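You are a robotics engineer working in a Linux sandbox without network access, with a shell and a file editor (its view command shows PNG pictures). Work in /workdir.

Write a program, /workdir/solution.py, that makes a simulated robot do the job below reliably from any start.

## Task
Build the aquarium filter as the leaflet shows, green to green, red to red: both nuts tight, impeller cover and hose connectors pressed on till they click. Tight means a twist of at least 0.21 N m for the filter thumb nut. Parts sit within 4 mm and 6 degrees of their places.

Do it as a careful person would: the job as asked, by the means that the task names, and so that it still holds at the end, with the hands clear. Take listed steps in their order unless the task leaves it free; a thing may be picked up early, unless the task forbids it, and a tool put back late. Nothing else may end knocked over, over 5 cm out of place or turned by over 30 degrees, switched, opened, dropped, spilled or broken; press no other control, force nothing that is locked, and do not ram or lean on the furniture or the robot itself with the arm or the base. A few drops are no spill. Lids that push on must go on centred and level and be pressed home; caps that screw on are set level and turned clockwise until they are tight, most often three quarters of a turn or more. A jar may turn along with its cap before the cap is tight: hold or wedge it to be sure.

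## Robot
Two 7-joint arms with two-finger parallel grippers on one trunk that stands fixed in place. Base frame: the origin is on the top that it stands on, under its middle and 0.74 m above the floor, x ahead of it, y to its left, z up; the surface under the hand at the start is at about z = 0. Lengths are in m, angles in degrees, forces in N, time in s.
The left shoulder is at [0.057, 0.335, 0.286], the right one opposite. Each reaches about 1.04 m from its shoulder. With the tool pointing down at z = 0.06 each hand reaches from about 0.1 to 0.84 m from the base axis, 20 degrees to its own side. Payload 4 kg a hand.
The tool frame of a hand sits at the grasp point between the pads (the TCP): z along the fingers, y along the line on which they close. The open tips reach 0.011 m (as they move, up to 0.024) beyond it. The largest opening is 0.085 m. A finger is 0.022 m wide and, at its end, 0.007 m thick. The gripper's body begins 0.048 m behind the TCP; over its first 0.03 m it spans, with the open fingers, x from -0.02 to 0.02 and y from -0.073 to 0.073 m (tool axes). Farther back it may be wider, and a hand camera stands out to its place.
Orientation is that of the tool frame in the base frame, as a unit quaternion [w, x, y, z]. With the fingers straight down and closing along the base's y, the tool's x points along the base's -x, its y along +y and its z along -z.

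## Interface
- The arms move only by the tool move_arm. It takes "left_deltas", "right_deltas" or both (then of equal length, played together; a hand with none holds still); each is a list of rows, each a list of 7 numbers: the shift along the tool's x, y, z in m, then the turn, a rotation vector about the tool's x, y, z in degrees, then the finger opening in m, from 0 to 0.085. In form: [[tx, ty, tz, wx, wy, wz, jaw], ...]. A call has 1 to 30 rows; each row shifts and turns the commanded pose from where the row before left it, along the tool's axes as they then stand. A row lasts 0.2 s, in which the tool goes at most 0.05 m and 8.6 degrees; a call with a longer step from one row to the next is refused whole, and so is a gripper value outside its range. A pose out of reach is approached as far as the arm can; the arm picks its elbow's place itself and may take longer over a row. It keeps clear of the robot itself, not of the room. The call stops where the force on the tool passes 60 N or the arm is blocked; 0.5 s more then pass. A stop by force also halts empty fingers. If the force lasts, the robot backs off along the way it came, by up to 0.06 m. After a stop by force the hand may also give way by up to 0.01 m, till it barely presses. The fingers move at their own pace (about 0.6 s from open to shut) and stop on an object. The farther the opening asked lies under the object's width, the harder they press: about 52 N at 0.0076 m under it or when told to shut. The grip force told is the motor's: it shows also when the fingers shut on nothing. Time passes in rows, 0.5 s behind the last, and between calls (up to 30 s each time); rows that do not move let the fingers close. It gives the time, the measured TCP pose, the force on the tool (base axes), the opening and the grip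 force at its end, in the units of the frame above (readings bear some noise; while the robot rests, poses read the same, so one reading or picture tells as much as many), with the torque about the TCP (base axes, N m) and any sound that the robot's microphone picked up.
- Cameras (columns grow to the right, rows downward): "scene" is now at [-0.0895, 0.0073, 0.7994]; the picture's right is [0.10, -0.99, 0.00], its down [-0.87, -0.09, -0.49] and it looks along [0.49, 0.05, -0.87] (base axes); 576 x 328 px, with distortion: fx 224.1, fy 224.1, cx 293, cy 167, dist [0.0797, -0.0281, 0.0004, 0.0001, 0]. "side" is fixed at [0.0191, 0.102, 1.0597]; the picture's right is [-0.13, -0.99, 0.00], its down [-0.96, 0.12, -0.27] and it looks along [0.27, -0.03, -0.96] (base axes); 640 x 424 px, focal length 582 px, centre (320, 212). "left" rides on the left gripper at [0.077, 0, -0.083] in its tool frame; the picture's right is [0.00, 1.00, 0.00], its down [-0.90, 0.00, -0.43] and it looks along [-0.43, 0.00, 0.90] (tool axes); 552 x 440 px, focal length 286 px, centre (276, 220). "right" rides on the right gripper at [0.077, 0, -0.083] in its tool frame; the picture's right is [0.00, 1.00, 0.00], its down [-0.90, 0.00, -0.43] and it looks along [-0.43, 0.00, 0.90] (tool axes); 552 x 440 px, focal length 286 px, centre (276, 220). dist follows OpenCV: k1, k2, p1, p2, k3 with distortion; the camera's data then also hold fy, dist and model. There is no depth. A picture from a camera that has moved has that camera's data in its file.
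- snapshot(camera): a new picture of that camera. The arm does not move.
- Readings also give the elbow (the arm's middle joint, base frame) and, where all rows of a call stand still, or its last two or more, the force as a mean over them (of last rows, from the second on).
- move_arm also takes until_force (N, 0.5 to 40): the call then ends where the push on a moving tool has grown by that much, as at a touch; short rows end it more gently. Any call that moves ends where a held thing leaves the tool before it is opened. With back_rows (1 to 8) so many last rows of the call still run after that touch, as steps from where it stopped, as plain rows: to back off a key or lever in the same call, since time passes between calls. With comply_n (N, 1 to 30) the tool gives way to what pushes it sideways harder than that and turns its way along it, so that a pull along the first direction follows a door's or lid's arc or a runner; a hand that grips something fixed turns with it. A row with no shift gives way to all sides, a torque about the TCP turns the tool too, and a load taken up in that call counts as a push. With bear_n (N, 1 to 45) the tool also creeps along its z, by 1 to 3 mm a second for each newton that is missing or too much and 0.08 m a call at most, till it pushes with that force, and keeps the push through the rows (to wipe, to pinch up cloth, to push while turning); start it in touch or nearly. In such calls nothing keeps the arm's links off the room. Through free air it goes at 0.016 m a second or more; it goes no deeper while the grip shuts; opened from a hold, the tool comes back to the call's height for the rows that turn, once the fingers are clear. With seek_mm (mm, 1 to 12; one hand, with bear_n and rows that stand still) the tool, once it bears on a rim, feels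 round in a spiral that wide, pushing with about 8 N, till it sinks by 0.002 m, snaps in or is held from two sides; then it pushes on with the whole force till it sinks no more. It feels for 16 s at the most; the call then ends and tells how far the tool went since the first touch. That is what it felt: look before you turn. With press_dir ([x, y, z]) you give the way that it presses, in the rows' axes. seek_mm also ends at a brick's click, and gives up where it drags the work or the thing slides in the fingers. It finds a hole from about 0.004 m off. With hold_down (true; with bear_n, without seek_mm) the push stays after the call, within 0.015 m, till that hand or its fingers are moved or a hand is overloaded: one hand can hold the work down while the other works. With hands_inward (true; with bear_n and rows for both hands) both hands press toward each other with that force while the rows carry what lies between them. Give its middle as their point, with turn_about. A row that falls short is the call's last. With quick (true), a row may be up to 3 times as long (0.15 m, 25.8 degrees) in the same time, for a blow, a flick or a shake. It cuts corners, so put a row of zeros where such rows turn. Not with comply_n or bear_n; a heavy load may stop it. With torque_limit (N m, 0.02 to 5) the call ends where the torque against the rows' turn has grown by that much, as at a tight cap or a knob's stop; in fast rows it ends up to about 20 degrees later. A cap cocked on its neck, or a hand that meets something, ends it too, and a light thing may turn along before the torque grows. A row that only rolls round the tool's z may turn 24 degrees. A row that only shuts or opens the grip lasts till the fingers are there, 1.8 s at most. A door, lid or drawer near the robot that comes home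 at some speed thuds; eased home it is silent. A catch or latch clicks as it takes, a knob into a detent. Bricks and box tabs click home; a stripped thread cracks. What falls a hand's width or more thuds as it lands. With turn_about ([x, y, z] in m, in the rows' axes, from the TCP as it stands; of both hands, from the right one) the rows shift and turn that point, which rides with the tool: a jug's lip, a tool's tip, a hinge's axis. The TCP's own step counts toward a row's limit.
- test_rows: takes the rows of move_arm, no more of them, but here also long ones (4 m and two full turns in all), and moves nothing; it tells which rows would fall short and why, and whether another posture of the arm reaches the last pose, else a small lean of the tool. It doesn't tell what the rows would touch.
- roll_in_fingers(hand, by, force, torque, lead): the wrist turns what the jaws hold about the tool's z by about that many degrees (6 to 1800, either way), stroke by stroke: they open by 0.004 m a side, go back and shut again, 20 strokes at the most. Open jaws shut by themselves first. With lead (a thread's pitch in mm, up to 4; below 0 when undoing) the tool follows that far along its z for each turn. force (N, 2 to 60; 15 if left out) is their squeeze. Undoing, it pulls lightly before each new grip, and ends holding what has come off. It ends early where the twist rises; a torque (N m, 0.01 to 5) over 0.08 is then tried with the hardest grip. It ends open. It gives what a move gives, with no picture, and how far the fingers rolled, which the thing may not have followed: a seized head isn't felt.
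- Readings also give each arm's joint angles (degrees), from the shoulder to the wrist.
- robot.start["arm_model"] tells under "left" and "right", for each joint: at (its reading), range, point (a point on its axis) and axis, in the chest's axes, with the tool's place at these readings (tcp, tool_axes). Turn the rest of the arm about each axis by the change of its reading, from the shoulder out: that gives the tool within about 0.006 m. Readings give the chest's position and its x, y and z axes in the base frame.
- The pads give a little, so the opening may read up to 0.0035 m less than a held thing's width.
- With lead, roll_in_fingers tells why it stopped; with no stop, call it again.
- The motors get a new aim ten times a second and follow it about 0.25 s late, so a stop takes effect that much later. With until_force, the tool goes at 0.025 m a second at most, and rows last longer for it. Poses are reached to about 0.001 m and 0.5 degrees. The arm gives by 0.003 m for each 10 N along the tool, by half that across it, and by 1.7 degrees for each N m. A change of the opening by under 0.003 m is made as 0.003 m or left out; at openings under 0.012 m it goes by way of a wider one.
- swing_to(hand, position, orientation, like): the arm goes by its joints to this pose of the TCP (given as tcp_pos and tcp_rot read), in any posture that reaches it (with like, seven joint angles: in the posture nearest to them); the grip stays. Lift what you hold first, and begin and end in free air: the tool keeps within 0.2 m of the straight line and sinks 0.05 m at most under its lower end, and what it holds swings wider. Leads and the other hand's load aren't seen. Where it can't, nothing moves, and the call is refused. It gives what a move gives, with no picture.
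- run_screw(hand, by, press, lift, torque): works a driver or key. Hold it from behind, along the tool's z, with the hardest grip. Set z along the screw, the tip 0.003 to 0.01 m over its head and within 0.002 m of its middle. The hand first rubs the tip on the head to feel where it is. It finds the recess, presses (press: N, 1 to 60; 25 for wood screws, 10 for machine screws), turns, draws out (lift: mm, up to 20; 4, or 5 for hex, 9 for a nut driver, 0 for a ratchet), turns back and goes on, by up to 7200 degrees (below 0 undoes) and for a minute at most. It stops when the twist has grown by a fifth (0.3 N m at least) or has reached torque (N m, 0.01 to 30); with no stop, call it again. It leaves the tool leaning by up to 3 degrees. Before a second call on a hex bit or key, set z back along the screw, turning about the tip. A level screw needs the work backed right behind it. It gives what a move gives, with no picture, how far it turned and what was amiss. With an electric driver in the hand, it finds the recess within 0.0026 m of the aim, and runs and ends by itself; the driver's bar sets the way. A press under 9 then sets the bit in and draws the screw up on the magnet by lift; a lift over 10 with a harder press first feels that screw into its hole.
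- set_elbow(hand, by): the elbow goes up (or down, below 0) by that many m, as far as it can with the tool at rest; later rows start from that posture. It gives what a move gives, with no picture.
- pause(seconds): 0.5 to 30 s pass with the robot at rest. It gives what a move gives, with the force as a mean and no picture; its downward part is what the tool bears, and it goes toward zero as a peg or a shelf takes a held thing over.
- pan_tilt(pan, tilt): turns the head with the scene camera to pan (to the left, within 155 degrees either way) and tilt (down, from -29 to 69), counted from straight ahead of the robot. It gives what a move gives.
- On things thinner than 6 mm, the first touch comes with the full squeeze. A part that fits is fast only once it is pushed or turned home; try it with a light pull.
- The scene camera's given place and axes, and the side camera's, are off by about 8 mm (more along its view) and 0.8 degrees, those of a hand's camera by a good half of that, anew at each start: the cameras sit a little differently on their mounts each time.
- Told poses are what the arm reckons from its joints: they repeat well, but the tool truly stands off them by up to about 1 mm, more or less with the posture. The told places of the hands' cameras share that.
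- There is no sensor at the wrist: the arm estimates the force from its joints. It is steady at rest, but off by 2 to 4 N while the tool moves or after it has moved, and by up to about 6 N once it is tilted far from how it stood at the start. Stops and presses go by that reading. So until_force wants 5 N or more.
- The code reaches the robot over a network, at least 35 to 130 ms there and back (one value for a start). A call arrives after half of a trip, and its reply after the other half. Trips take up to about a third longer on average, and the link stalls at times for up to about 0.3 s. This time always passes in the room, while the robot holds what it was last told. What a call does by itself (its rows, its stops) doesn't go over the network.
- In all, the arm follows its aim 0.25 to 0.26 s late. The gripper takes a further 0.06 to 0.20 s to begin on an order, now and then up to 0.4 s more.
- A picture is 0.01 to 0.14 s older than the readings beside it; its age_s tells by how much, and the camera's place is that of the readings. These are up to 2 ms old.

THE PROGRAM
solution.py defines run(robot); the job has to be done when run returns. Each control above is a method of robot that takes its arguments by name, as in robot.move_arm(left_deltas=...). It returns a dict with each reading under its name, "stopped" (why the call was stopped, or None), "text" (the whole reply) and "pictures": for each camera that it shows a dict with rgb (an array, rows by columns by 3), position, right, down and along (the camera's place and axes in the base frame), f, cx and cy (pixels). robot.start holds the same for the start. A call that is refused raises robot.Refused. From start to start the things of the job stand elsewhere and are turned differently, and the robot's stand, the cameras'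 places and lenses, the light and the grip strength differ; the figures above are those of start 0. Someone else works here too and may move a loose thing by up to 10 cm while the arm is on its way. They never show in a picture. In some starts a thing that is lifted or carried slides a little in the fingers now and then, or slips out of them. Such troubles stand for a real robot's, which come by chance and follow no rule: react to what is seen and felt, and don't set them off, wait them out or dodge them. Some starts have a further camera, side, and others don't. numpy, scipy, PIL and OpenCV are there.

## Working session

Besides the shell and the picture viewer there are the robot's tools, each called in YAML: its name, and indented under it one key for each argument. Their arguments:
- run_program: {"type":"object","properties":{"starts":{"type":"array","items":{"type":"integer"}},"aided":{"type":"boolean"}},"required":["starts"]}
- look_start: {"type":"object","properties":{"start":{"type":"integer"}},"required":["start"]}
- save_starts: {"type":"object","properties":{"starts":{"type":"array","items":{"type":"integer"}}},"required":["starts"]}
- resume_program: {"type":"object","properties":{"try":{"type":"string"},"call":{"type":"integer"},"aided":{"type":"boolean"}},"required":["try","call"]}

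Start 0 reads:
time: 0.0
left_tcp_pos: [0.4132, 0.2014, 0.3121]
left_tcp_rot: [0.001, -0.001, 1.0, -0.001]
left_wrist_force: [0.0, 0.0, 0.0]
left_torque: [0.0, 0.0, 0.0]
left_finger_gap: 0.0853
left_finger_force: 0.1
left_joint angles: [-28.0, 20.3, -65.2, 93.4, 18.6, 78.3, 140.3]
left_elbow: [0.18, 0.4039, 0.6831]
right_tcp_pos: [0.4377, -0.1402, 0.3084]
right_tcp_rot: [0.0, 0.0, 1.0, 0.0]
right_wrist_force: [0.0, 0.0, 0.0]
right_torque: [0.0, 0.0, 0.0]
right_finger_gap: 0.0853
right_finger_force: 0.0
right_joint angles: [1.3, 19.7, -35.6, 86.2, 11.6, 77.8, 142.3]
right_elbow: [0.199, -0.3329, 0.683]
chest position: [-0.0, -0.0001, 0.2858]
chest axes: [[1.0, 0.0, 0.0], [0.0, 1.0, 0.0], [0.0, 0.0, 1.0]]
head pan, tilt: [5.9, 60.7]
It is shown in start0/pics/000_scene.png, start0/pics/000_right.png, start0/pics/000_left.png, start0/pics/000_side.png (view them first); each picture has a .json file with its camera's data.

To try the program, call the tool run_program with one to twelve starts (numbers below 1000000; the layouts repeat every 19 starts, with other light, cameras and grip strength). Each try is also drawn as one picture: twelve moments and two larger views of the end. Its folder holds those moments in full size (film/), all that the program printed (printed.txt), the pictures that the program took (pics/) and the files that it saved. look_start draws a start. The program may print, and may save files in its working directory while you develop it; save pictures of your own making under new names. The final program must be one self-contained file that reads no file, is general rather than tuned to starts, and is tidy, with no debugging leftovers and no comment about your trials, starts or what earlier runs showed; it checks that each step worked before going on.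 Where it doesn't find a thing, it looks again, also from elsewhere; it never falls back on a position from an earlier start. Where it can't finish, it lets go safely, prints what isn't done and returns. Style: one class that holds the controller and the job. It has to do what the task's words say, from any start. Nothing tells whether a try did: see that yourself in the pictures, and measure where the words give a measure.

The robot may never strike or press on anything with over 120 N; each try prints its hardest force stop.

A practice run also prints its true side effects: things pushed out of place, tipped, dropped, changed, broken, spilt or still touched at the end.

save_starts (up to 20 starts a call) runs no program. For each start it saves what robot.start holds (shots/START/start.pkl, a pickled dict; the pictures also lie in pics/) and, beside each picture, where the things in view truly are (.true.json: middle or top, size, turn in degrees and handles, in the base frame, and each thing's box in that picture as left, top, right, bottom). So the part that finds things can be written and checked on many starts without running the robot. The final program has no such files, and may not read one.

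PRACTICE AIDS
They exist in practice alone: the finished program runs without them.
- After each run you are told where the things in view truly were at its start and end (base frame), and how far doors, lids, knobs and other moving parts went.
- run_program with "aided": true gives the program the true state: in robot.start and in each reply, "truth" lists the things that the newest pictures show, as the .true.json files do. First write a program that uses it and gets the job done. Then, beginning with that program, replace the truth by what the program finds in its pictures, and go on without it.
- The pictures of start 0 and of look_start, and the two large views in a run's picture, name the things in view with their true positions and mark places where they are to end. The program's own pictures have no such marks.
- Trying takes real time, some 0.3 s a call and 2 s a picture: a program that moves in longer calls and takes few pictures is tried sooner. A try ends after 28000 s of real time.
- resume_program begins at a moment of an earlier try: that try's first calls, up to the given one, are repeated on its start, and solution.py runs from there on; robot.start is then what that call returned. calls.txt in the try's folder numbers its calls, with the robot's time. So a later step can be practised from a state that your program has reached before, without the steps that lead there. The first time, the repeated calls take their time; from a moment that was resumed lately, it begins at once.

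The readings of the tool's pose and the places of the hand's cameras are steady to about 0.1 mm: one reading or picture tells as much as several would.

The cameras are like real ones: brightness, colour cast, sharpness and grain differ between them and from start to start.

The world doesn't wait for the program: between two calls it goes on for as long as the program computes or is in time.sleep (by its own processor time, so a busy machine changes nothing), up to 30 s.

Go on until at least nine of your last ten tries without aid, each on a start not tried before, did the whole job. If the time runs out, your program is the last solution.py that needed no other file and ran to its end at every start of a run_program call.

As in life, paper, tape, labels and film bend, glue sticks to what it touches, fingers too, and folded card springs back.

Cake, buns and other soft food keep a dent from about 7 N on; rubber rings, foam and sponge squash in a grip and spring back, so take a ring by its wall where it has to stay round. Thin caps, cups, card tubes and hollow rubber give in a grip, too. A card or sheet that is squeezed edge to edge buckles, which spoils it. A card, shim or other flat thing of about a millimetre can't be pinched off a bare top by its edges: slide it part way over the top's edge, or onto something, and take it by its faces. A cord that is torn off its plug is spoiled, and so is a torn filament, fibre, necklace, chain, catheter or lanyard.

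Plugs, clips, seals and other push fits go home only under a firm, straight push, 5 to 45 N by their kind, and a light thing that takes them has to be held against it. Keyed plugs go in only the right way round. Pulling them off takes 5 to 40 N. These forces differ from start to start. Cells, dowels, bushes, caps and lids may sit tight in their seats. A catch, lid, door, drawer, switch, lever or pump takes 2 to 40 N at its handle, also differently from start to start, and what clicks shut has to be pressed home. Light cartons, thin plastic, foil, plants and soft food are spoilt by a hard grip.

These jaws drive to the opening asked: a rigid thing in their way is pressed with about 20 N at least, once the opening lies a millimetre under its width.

```bash
cd /workdir && ls -laR . | head -60 && cat start0/pics/*.json && nproc && python3 --version
```

```text
.:
total 16
drwxr-xr-x  4 agent agent 4096 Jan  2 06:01 .
drwxr-xr-x 22 root  root  4096 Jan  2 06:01 ..
drwxr-xr-x  2 agent agent 4096 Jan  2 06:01 pics
drwxr-xr-x  3 agent agent 4096 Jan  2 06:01 start0

./pics:
total 8
drwxr-xr-x 2 agent agent 4096 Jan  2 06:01 .
drwxr-xr-x 4 agent agent 4096 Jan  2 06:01 ..

./start0:
total 12
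drwxr-xr-x 3 agent agent 4096 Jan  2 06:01 .
drwxr-xr-x 4 agent agent 4096 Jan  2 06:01 ..
drwxr-xr-x 2 agent agent 4096 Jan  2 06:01 pics

./start0/pics:
total 1340
drwxr-xr-x 2 agent agent   4096 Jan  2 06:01 .
drwxr-xr-x 3 agent agent   4096 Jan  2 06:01 ..
-rw-r--r-- 1 agent agent    197 Jan  1  1970 000_left.json
-rw-r--r-- 1 agent agent 338096 Jan  1  1970 000_left.png
-rw-r--r-- 1 agent agent    195 Jan  1  1970 000_right.json
-rw-r--r-- 1 agent agent 285217 Jan  1  1970 000_right.png
-rw-r--r-- 1 agent agent    277 Jan  1  1970 000_scene.json
-rw-r--r-- 1 agent agent 304614 Jan  1  1970 000_scene.png
-rw-r--r-- 1 agent agent    196 Jan  1  1970 000_side.json
-rw-r--r-- 1 agent agent 412936 Jan  1  1970 000_side.png
{"position": [0.3362, 0.2009, 0.3946], "right": [-0.0018, 1.0, -0.0024], "down": [0.9027, 0.0026, 0.4302], "along": [0.4302, -0.0014, -0.9027], "f": 286.2, "cx": 276.0, "cy": 220.0, "age_s": 0.119}{"position": [0.3613, -0.1395, 0.391], "right": [-0.0003, 1.0, -0.0007], "down": [0.903, 0.0005, 0.4296], "along": [0.4296, -0.0004, -0.903], "f": 286.2, "cx": 276.0, "cy": 220.0, "age_s": 0.116}{"position": [-0.0895, 0.0073, 0.7994], "right": [0.1021, -0.9948, 0.0], "down": [-0.8678, -0.0891, -0.4888], "along": [0.4863, 0.0499, -0.8724], "f": 224.1, "cx": 293.0, "cy": 167.0, "fy": 224.1, "dist": [0.0797, -0.0281, 0.0004, 0.0001, 0], "model": "radial", "age_s": 0.112}{"position": [0.0191, 0.102, 1.0597], "right": [-0.1264, -0.992, 0.0], "down": [-0.9559, 0.1218, -0.2674], "along": [0.2652, -0.0338, -0.9636], "f": 582.5, "cx": 320.0, "cy": 212.0, "age_s": 0.11}2
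Python 3.13.15
```

View /workdir/start0/pics/000_scene.png

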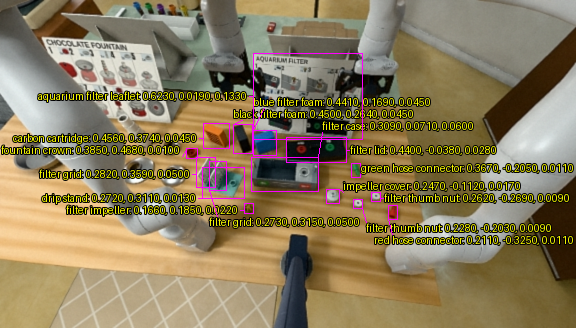

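View /workdir/start0/pics/000_side.png

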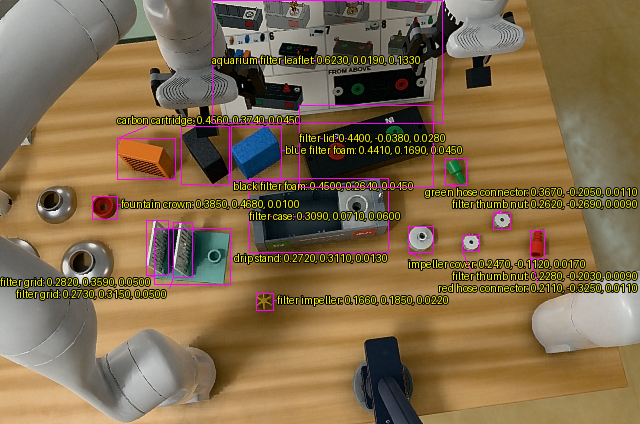

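View /workdir/start0/pics/000_left.png

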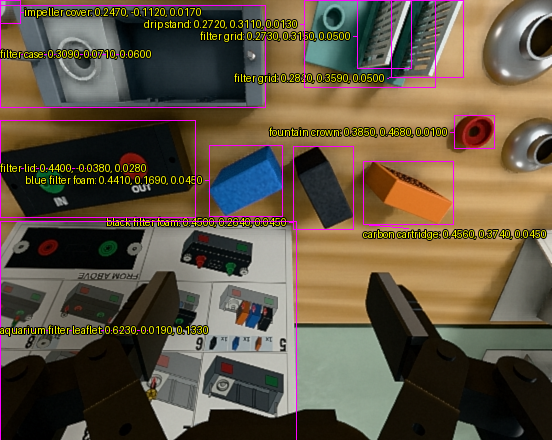

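View /workdir/start0/pics/000_right.png

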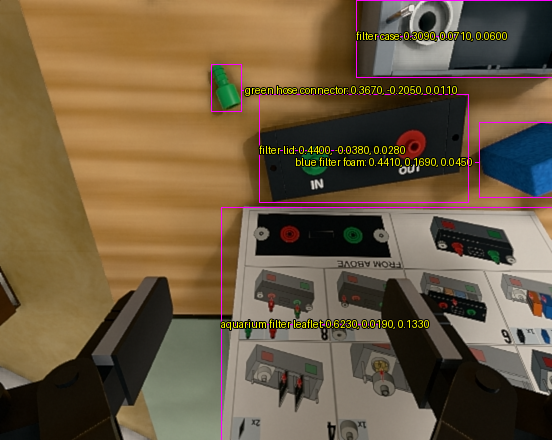

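save_starts:
  starts: [0,1,2,3,4,5,6,7,8,9,10,11,12,13,14,15,16,17,18]

```text
shots/0: start.pkl, pics/000_scene.true.json, pics/000_right.true.json, pics/000_left.true.json, pics/000_side.true.json
shots/1: start.pkl, pics/000_scene.true.json, pics/000_right.true.json, pics/000_left.true.json, pics/000_side.true.json
shots/2: start.pkl, pics/000_scene.true.json, pics/000_right.true.json, pics/000_left.true.json, pics/000_side.true.json
shots/3: start.pkl, pics/000_scene.true.json, pics/000_right.true.json, pics/000_left.true.json, pics/000_side.true.json
shots/4: start.pkl, pics/000_scene.true.json, pics/000_right.true.json, pics/000_left.true.json, pics/000_side.true.json
shots/5: start.pkl, pics/000_scene.true.json, pics/000_right.true.json, pics/000_left.true.json, pics/000_side.true.json
shots/6: start.pkl, pics/000_scene.true.json, pics/000_right.true.json, pics/000_left.true.json, pics/000_side.true.json
shots/7: start.pkl, pics/000_scene.true.json, pics/000_right.true.json, pics/000_left.true.json, pics/000_side.true.json
shots/8: start.pkl, pics/000_scene.true.json, pics/000_right.true.json, pics/000_left.true.json, pics/000_side.true.json
shots/9: start.pkl, pics/000_scene.true.json, pics/000_right.true.json, pics/000_left.true.json, pics/000_side.true.json
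shots/10: start.pkl, pics/000_scene.true.json, pics/000_right.true.json, pics/000_left.true.json, pics/000_side.true.json
shots/11: start.pkl, pics/000_scene.true.json, pics/000_right.true.json, pics/000_left.true.json, pics/000_side.true.json
shots/12: start.pkl, pics/000_scene.true.json, pics/000_right.true.json, pics/000_left.true.json, pics/000_side.true.json
shots/13: start.pkl, pics/000_scene.true.json, pics/000_right.true.json, pics/000_left.true.json, pics/000_side.true.json
shots/14: start.pkl, pics/000_scene.true.json, pics/000_right.true.json, pics/000_left.true.json, pics/000_side.true.json
shots/15: start.pkl, pics/000_scene.true.json, pics/000_right.true.json, pics/000_left.true.json, pics/000_side.true.json
shots/16: start.pkl, pics/000_scene.true.json, pics/000_right.true.json, pics/000_left.true.json, pics/000_side.true.json
shots/17: start.pkl, pics/000_scene.true.json, pics/000_right.true.json, pics/000_left.true.json, pics/000_side.true.json
shots/18: start.pkl, pics/000_scene.true.json, pics/000_right.true.json, pics/000_left.true.json, pics/000_side.true.json
```

```bash
cd /workdir && ls shots/0 shots/0/pics; cat shots/0/pics/000_scene.true.json; echo; python3 -c "
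import pickle
d=pickle.load(open('shots/0/start.pkl','rb'))
for k,v in d.items():
    if k=='pictures':
        for c,p in v.items(): print(c,{a:(b if a!='rgb' else b.shape) for a,b in p.items()})
    else: print(k,':',v)
"; pip list 2>/dev/null; which gcc g++ cc clang; free -g
```

```text
shots/0:
pics
start.pkl

shots/0/pics:
000_left.json
000_left.png
000_left.true.json
000_right.json
000_right.png
000_right.true.json
000_scene.json
000_scene.png
000_scene.true.json
000_side.json
000_side.png
000_side.true.json
{"time_s": 0.0, "things": [{"name": "filter case", "centre": [0.309, 0.071, 0.06], "size": [0.238, 0.09, 0.12], "yaw": -89.0, "tilt": 0, "foot_top_z": [0.0, 0.12], "box": [251, 157, 318, 191]}, {"name": "filter impeller", "centre": [0.166, 0.185, 0.022], "size": [0.029, 0.029, 0.043], "yaw": 176.0, "tilt": 0, "foot_top_z": [0.0, 0.043], "box": [244, 203, 253, 213]}, {"name": "filter grid", "centre": [0.282, 0.359, 0.05], "size": [0.004, 0.08, 0.09], "yaw": -102.0, "tilt": 2, "foot_top_z": [0.005, 0.095], "box": [196, 157, 215, 187]}, {"name": "filter grid", "centre": [0.273, 0.315, 0.05], "size": [0.004, 0.08, 0.09], "yaw": -102.0, "tilt": 2, "foot_top_z": [0.005, 0.095], "box": [209, 161, 226, 190]}, {"name": "black filter foam", "centre": [0.45, 0.264, 0.045], "size": [0.039, 0.079, 0.09], "yaw": -62.0, "tilt": 0, "foot_top_z": [0.0, 0.09], "box": [233, 124, 252, 153]}, {"name": "blue filter foam", "centre": [0.441, 0.169, 0.045], "size": [0.039, 0.079, 0.09], "yaw": -152.0, "tilt": 0, "foot_top_z": [0.0, 0.09], "box": [253, 130, 276, 155]}, {"name": "carbon cartridge", "centre": [0.456, 0.374, 0.045], "size": [0.031, 0.079, 0.09], "yaw": 159.0, "tilt": 0, "foot_top_z": [0.0, 0.09], "box": [203, 123, 229, 148]}, {"name": "filter lid", "centre": [0.44, -0.038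, 0.028], "size": [0.238, 0.09, 0.056], "yaw": 100.0, "tilt": 0, "foot_top_z": [0.0, 0.056], "box": [286, 137, 346, 162]}, {"name": "impeller cover", "centre": [0.247, -0.112, 0.017], "size": [0.044, 0.044, 0.033], "yaw": -145.0, "tilt": 0, "foot_top_z": [0.0, 0.033], "box": [326, 189, 339, 203]}, {"name": "filter thumb nut", "centre": [0.228, -0.203, 0.009], "size": [0.028, 0.027, 0.017], "yaw": 85.0, "tilt": 0, "foot_top_z": [0.0, 0.017], "box": [353, 199, 362, 208]}, {"name": "filter thumb nut", "centre": [0.262, -0.269, 0.009], "size": [0.028, 0.027, 0.017], "yaw": -164.0, "tilt": 0, "foot_top_z": [0.0, 0.017], "box": [371, 192, 380, 201]}, {"name": "green hose connector", "centre": [0.367, -0.205, 0.011], "size": [0.024, 0.024, 0.048], "yaw": -158.0, "tilt": 101, "foot_top_z": [-0.005, 0.028], "box": [351, 163, 360, 177]}, {"name": "red hose connector", "centre": [0.211, -0.325, 0.011], "size": [0.024, 0.024, 0.048], "yaw": -21.0, "tilt": 101, "foot_top_z": [-0.005, 0.028], "box": [388, 205, 397, 219]}, {"name": "aquarium filter leaflet", "centre": [0.623, 0.019, 0.133], "size": [0.42, 0.193, 0.265], "yaw": -91.0, "tilt": 0, "foot_top_z": [0.0, 0.265], "box": [253, 53, 362, 139]}, {"name": "drip stand", "centre": [0.272, 0.311, 0.013], "size": [0.13, 0.096, 0.026], "yaw": -102.0, "tilt": 0, "foot_top_z": [0.0, 0.026], "box": [202, 167, 244, 198]}, {"name": "fountain crown", "centre": [0.385, 0.468, 0.01], "size": [0.04, 0.04, 0.02], "yaw": -90.0, "tilt": 0, "foot_top_z": [0.0, 0.02], "box": [186, 148, 197, 158]}]}
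stopped : None
text : time: 0.0
left_tcp_pos: [0.4132, 0.2014, 0.3121]
left_tcp_rot: [0.001, -0.001, 1.0, -0.001]
left_wrist_force: [0.0, 0.0, 0.0]
left_torque: [0.0, 0.0, 0.0]
left_finger_gap: 0.0853
left_finger_force: 0.1
left_joint angles: [-28.0, 20.3, -65.2, 93.4, 18.6, 78.3, 140.3]
left_elbow: [0.18, 0.4039, 0.6831]
right_tcp_pos: [0.4377, -0.1402, 0.3084]
right_tcp_rot: [0.0, 0.0, 1.0, 0.0]
right_wrist_force: [0.0, 0.0, 0.0]
right_torque: [0.0, 0.0, 0.0]
right_finger_gap: 0.0853
right_finger_force: 0.0
right_joint angles: [1.3, 19.7, -35.6, 86.2, 11.6, 77.8, 142.3]
right_elbow: [0.199, -0.3329, 0.683]
chest position: [-0.0, -0.0001, 0.2858]
chest axes: [[1.0, 0.0, 0.0], [0.0, 1.0, 0.0], [0.0, 0.0, 1.0]]
head pan, tilt: [5.9, 60.7]
time : 0.0
left_tcp_pos : [0.4132, 0.2014, 0.3121]
left_tcp_rot : [0.001, -0.001, 1.0, -0.001]
left_wrist_force : [0.0, 0.0, 0.0]
left_torque : [0.0, 0.0, 0.0]
left_finger_gap : 0.0853
left_finger_force : 0.1
left_joint angles : [-28.0, 20.3, -65.2, 93.4, 18.6, 78.3, 140.3]
left_elbow : [0.18, 0.4039, 0.6831]
right_tcp_pos : [0.4377, -0.1402, 0.3084]
right_tcp_rot : [0.0, 0.0, 1.0, 0.0]
right_wrist_force : [0.0, 0.0, 0.0]
right_torque : [0.0, 0.0, 0.0]
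right_finger_gap : 0.0853
right_finger_force : 0.0
right_joint angles : [1.3, 19.7, -35.6, 86.2, 11.6, 77.8, 142.3]
right_elbow : [0.199, -0.3329, 0.683]
chest position : [-0.0, -0.0001, 0.2858]
chest axes : [[1.0, 0.0, 0.0], [0.0, 1.0, 0.0], [0.0, 0.0, 1.0]]
head pan, tilt : [5.9, 60.7]
scene {'position': array([-0.0895,  0.0073,  0.7994]), 'right': array([ 0.1021, -0.9948,  0.    ]), 'down': array([-0.8678, -0.0891, -0.4888]), 'along': array([ 0.4863,  0.0499, -0.8724]), 'f': 224.1, 'cx': 293.0, 'cy': 167.0, 'fy': 224.1, 'dist': array([ 0.0797, -0.0281,  0.0004,  0.0001,  0.    ]), 'model': 'radial', 'age_s': 0.112, 'rgb': (328, 576, 3)}
right {'position': array([ 0.3613, -0.1395,  0.391 ]), 'right': array([-3.e-04,  1.e+00, -7.e-04]), 'down': array([9.030e-01, 5.000e-04, 4.296e-01]), 'along': array([ 4.296e-01, -4.000e-04, -9.030e-01]), 'f': 286.2, 'cx': 276.0, 'cy': 220.0, 'age_s': 0.116, 'rgb': (440, 552, 3)}
left {'position': array([0.3362, 0.2009, 0.3946]), 'right': array([-0.0018,  1.    , -0.0024]), 'down': array([0.9027, 0.0026, 0.4302]), 'along': array([ 0.4302, -0.0014, -0.9027]), 'f': 286.2, 'cx': 276.0, 'cy': 220.0, 'age_s': 0.119, 'rgb': (440, 552, 3)}
side {'position': array([0.0191, 0.102 , 1.0597]), 'right': array([-0.1264, -0.992 ,  0.    ]), 'down': array([-0.9559,  0.1218, -0.2674]), 'along': array([ 0.2652, -0.0338, -0.9636]), 'f': 582.5, 'cx': 320.0, 'cy': 212.0, 'age_s': 0.11, 'rgb': (424, 640, 3)}
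arm_model : {'left': {'at': [-27.99, 20.25, -65.17, 93.37, 18.64, 78.33, 140.27], 'range': [[-175.0, 175.0], [-126.0, 126.0], [-175.0, 175.0], [2.0, 145.0], [-175.0, 175.0], [-117.0, 117.0], [-175.0, 175.0]], 'point': [[0.06, 0.33, -0.1283], [0.0575, 0.3347, 0.0], [0.1188, 0.3746, 0.1974], [0.1796, 0.4038, 0.3968], [0.3333, 0.2687, 0.3571], [0.4131, 0.2023, 0.3358], [0.4132, 0.2018, 0.1684]], 'axis': [[0.0, 0.0, -1.0], [-0.4694, 0.883, 0.0], [0.3057, 0.1625, 0.9382], [0.5547, 0.7705, -0.3142], [0.7546, -0.6249, -0.2002], [0.6377, 0.7703, -0.001], [0.0009, -0.0021, -1.0]], 'slides': [False, False, False, False, False, False, False], 'tcp': [0.4133, 0.2015, 0.0263], 'tool_axes': [[-1.0, -0.0019, -0.0009], [-0.0019, 1.0, -0.0021], [0.0009, -0.0021, -1.0]]}, 'right': {'at': [1.29, 19.74, -35.62, 86.2, 11.63, 77.8, 142.26], 'range': [[-175.0, 175.0], [-126.0, 126.0], [-175.0, 175.0], [2.0, 145.0], [-175.0, 175.0], [-117.0, 117.0], [-175.0, 175.0]], 'point': [[0.06, -0.33, -0.1283], [0.0601, -0.3354, 0.0], [0.1313, -0.3401, 0.1981], [0.1987, -0.3334, 0.3973], [0.3561, -0.2035, 0.3545], [0.4378, -0.14, 0.3321], [0.4377, -0.1399, 0.1647]], 'axis': [[0.0, 0.0, 1.0], [-0.0226, 0.9997, 0.0], [-0.3376, -0.0076, -0.9413], [-0.5664, 0.8003, 0.1967], [-0.7725, -0.5987, 0.2115], [-0.6126, 0.7904, -0.0003], [0.0, 0.0004, 1.0]], 'slides': [False, False, False, False, False, False, False], 'tcp': [0.4377, -0.14, 0.0226], 'tool_axes': [[-1.0, -0.0007, 0.0], [-0.0007, 1.0, -0.0004], [0.0, -0.0004, -1.0]]}}
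               total        used        free      shared  buff/cache   available
Mem:               3           0           3           0           0           3
Swap:              0           0           0which: no gcc in (/usr/local/sbin:/usr/local/bin:/usr/sbin:/usr/bin:/sbin:/bin)
which: no g++ in (/usr/local/sbin:/usr/local/bin:/usr/sbin:/usr/bin:/sbin:/bin)
which: no cc in (/usr/local/sbin:/usr/local/bin:/usr/sbin:/usr/bin:/sbin:/bin)
which: no clang in (/usr/local/sbin:/usr/local/bin:/usr/sbin:/usr/bin:/sbin:/bin)
```

```bash
cd /workdir && mkdir -p tools view && cat > tools/montage.py <<'E'
import sys, cv2, numpy as np
def montage(ims, cols, out, scale=1.0, labels=None):
    ims=[cv2.imread(i) if isinstance(i,str) else i for i in ims]
    ims=[cv2.resize(i,None,fx=scale,fy=scale,interpolation=cv2.INTER_CUBIC if scale>1 else cv2.INTER_AREA) for i in ims]
    h=max(i.shape[0] for i in ims); w=max(i.shape[1] for i in ims)
    rows=(len(ims)+cols-1)//cols
    M=np.zeros((rows*h,cols*w,3),np.uint8)
    for k,i in enumerate(ims):
        if i.ndim==2: i=cv2.cvtColor(i,cv2.COLOR_GRAY2BGR)
        y,x=k//cols*h,k%cols*w
        M[y:y+i.shape[0],x:x+i.shape[1]]=i
        if labels: 
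            cv2.putText(M,str(labels[k]),(x+4,y+16),0,0.5,(0,0,0),3)
            cv2.putText(M,str(labels[k]),(x+4,y+16),0,0.5,(0,255,255),1)
    cv2.imwrite(out,M)
if __name__=='__main__':
    import os
    montage(sys.argv[4:],int(sys.argv[2]),sys.argv[1],float(sys.argv[3]),[os.path.basename(p) for p in sys.argv[4:]])
E
python3 -c "
import sys; sys.path.insert(0,'tools')
from montage import *
montage([f'shots/{i}/pics/000_side.png' for i in range(9)],3,'view/side_a.png',1.0,list(range(9)))
montage([f'shots/{i}/pics/000_side.png' for i in range(9,19)],3,'view/side_b.png',1.0,list(range(9,19)))
import scipy,PIL; print(np.__version__,scipy.__version__,cv2.__version__,PIL.__version__)
"; python3 -c "import torch" ; python3 -c "import sklearn"; python3 -c "import matplotlib"; python3 -c "import numba"; python3 -c "import mujoco"
```

```text
2.3.5 1.16.1 4.12.0 12.3.0Traceback (most recent call last):
  File "<string>", line 1, in <module>
    import torch
ModuleNotFoundError: No module named 'torch'
Traceback (most recent call last):
  File "<string>", line 1, in <module>
    import sklearn
ModuleNotFoundError: No module named 'sklearn'
Traceback (most recent call last):
  File "<string>", line 1, in <module>
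    import matplotlib
ModuleNotFoundError: No module named 'matplotlib'
Traceback (most recent call last):
  File "<string>", line 1, in <module>
    import numba
ModuleNotFoundError: No module named 'numba'
```

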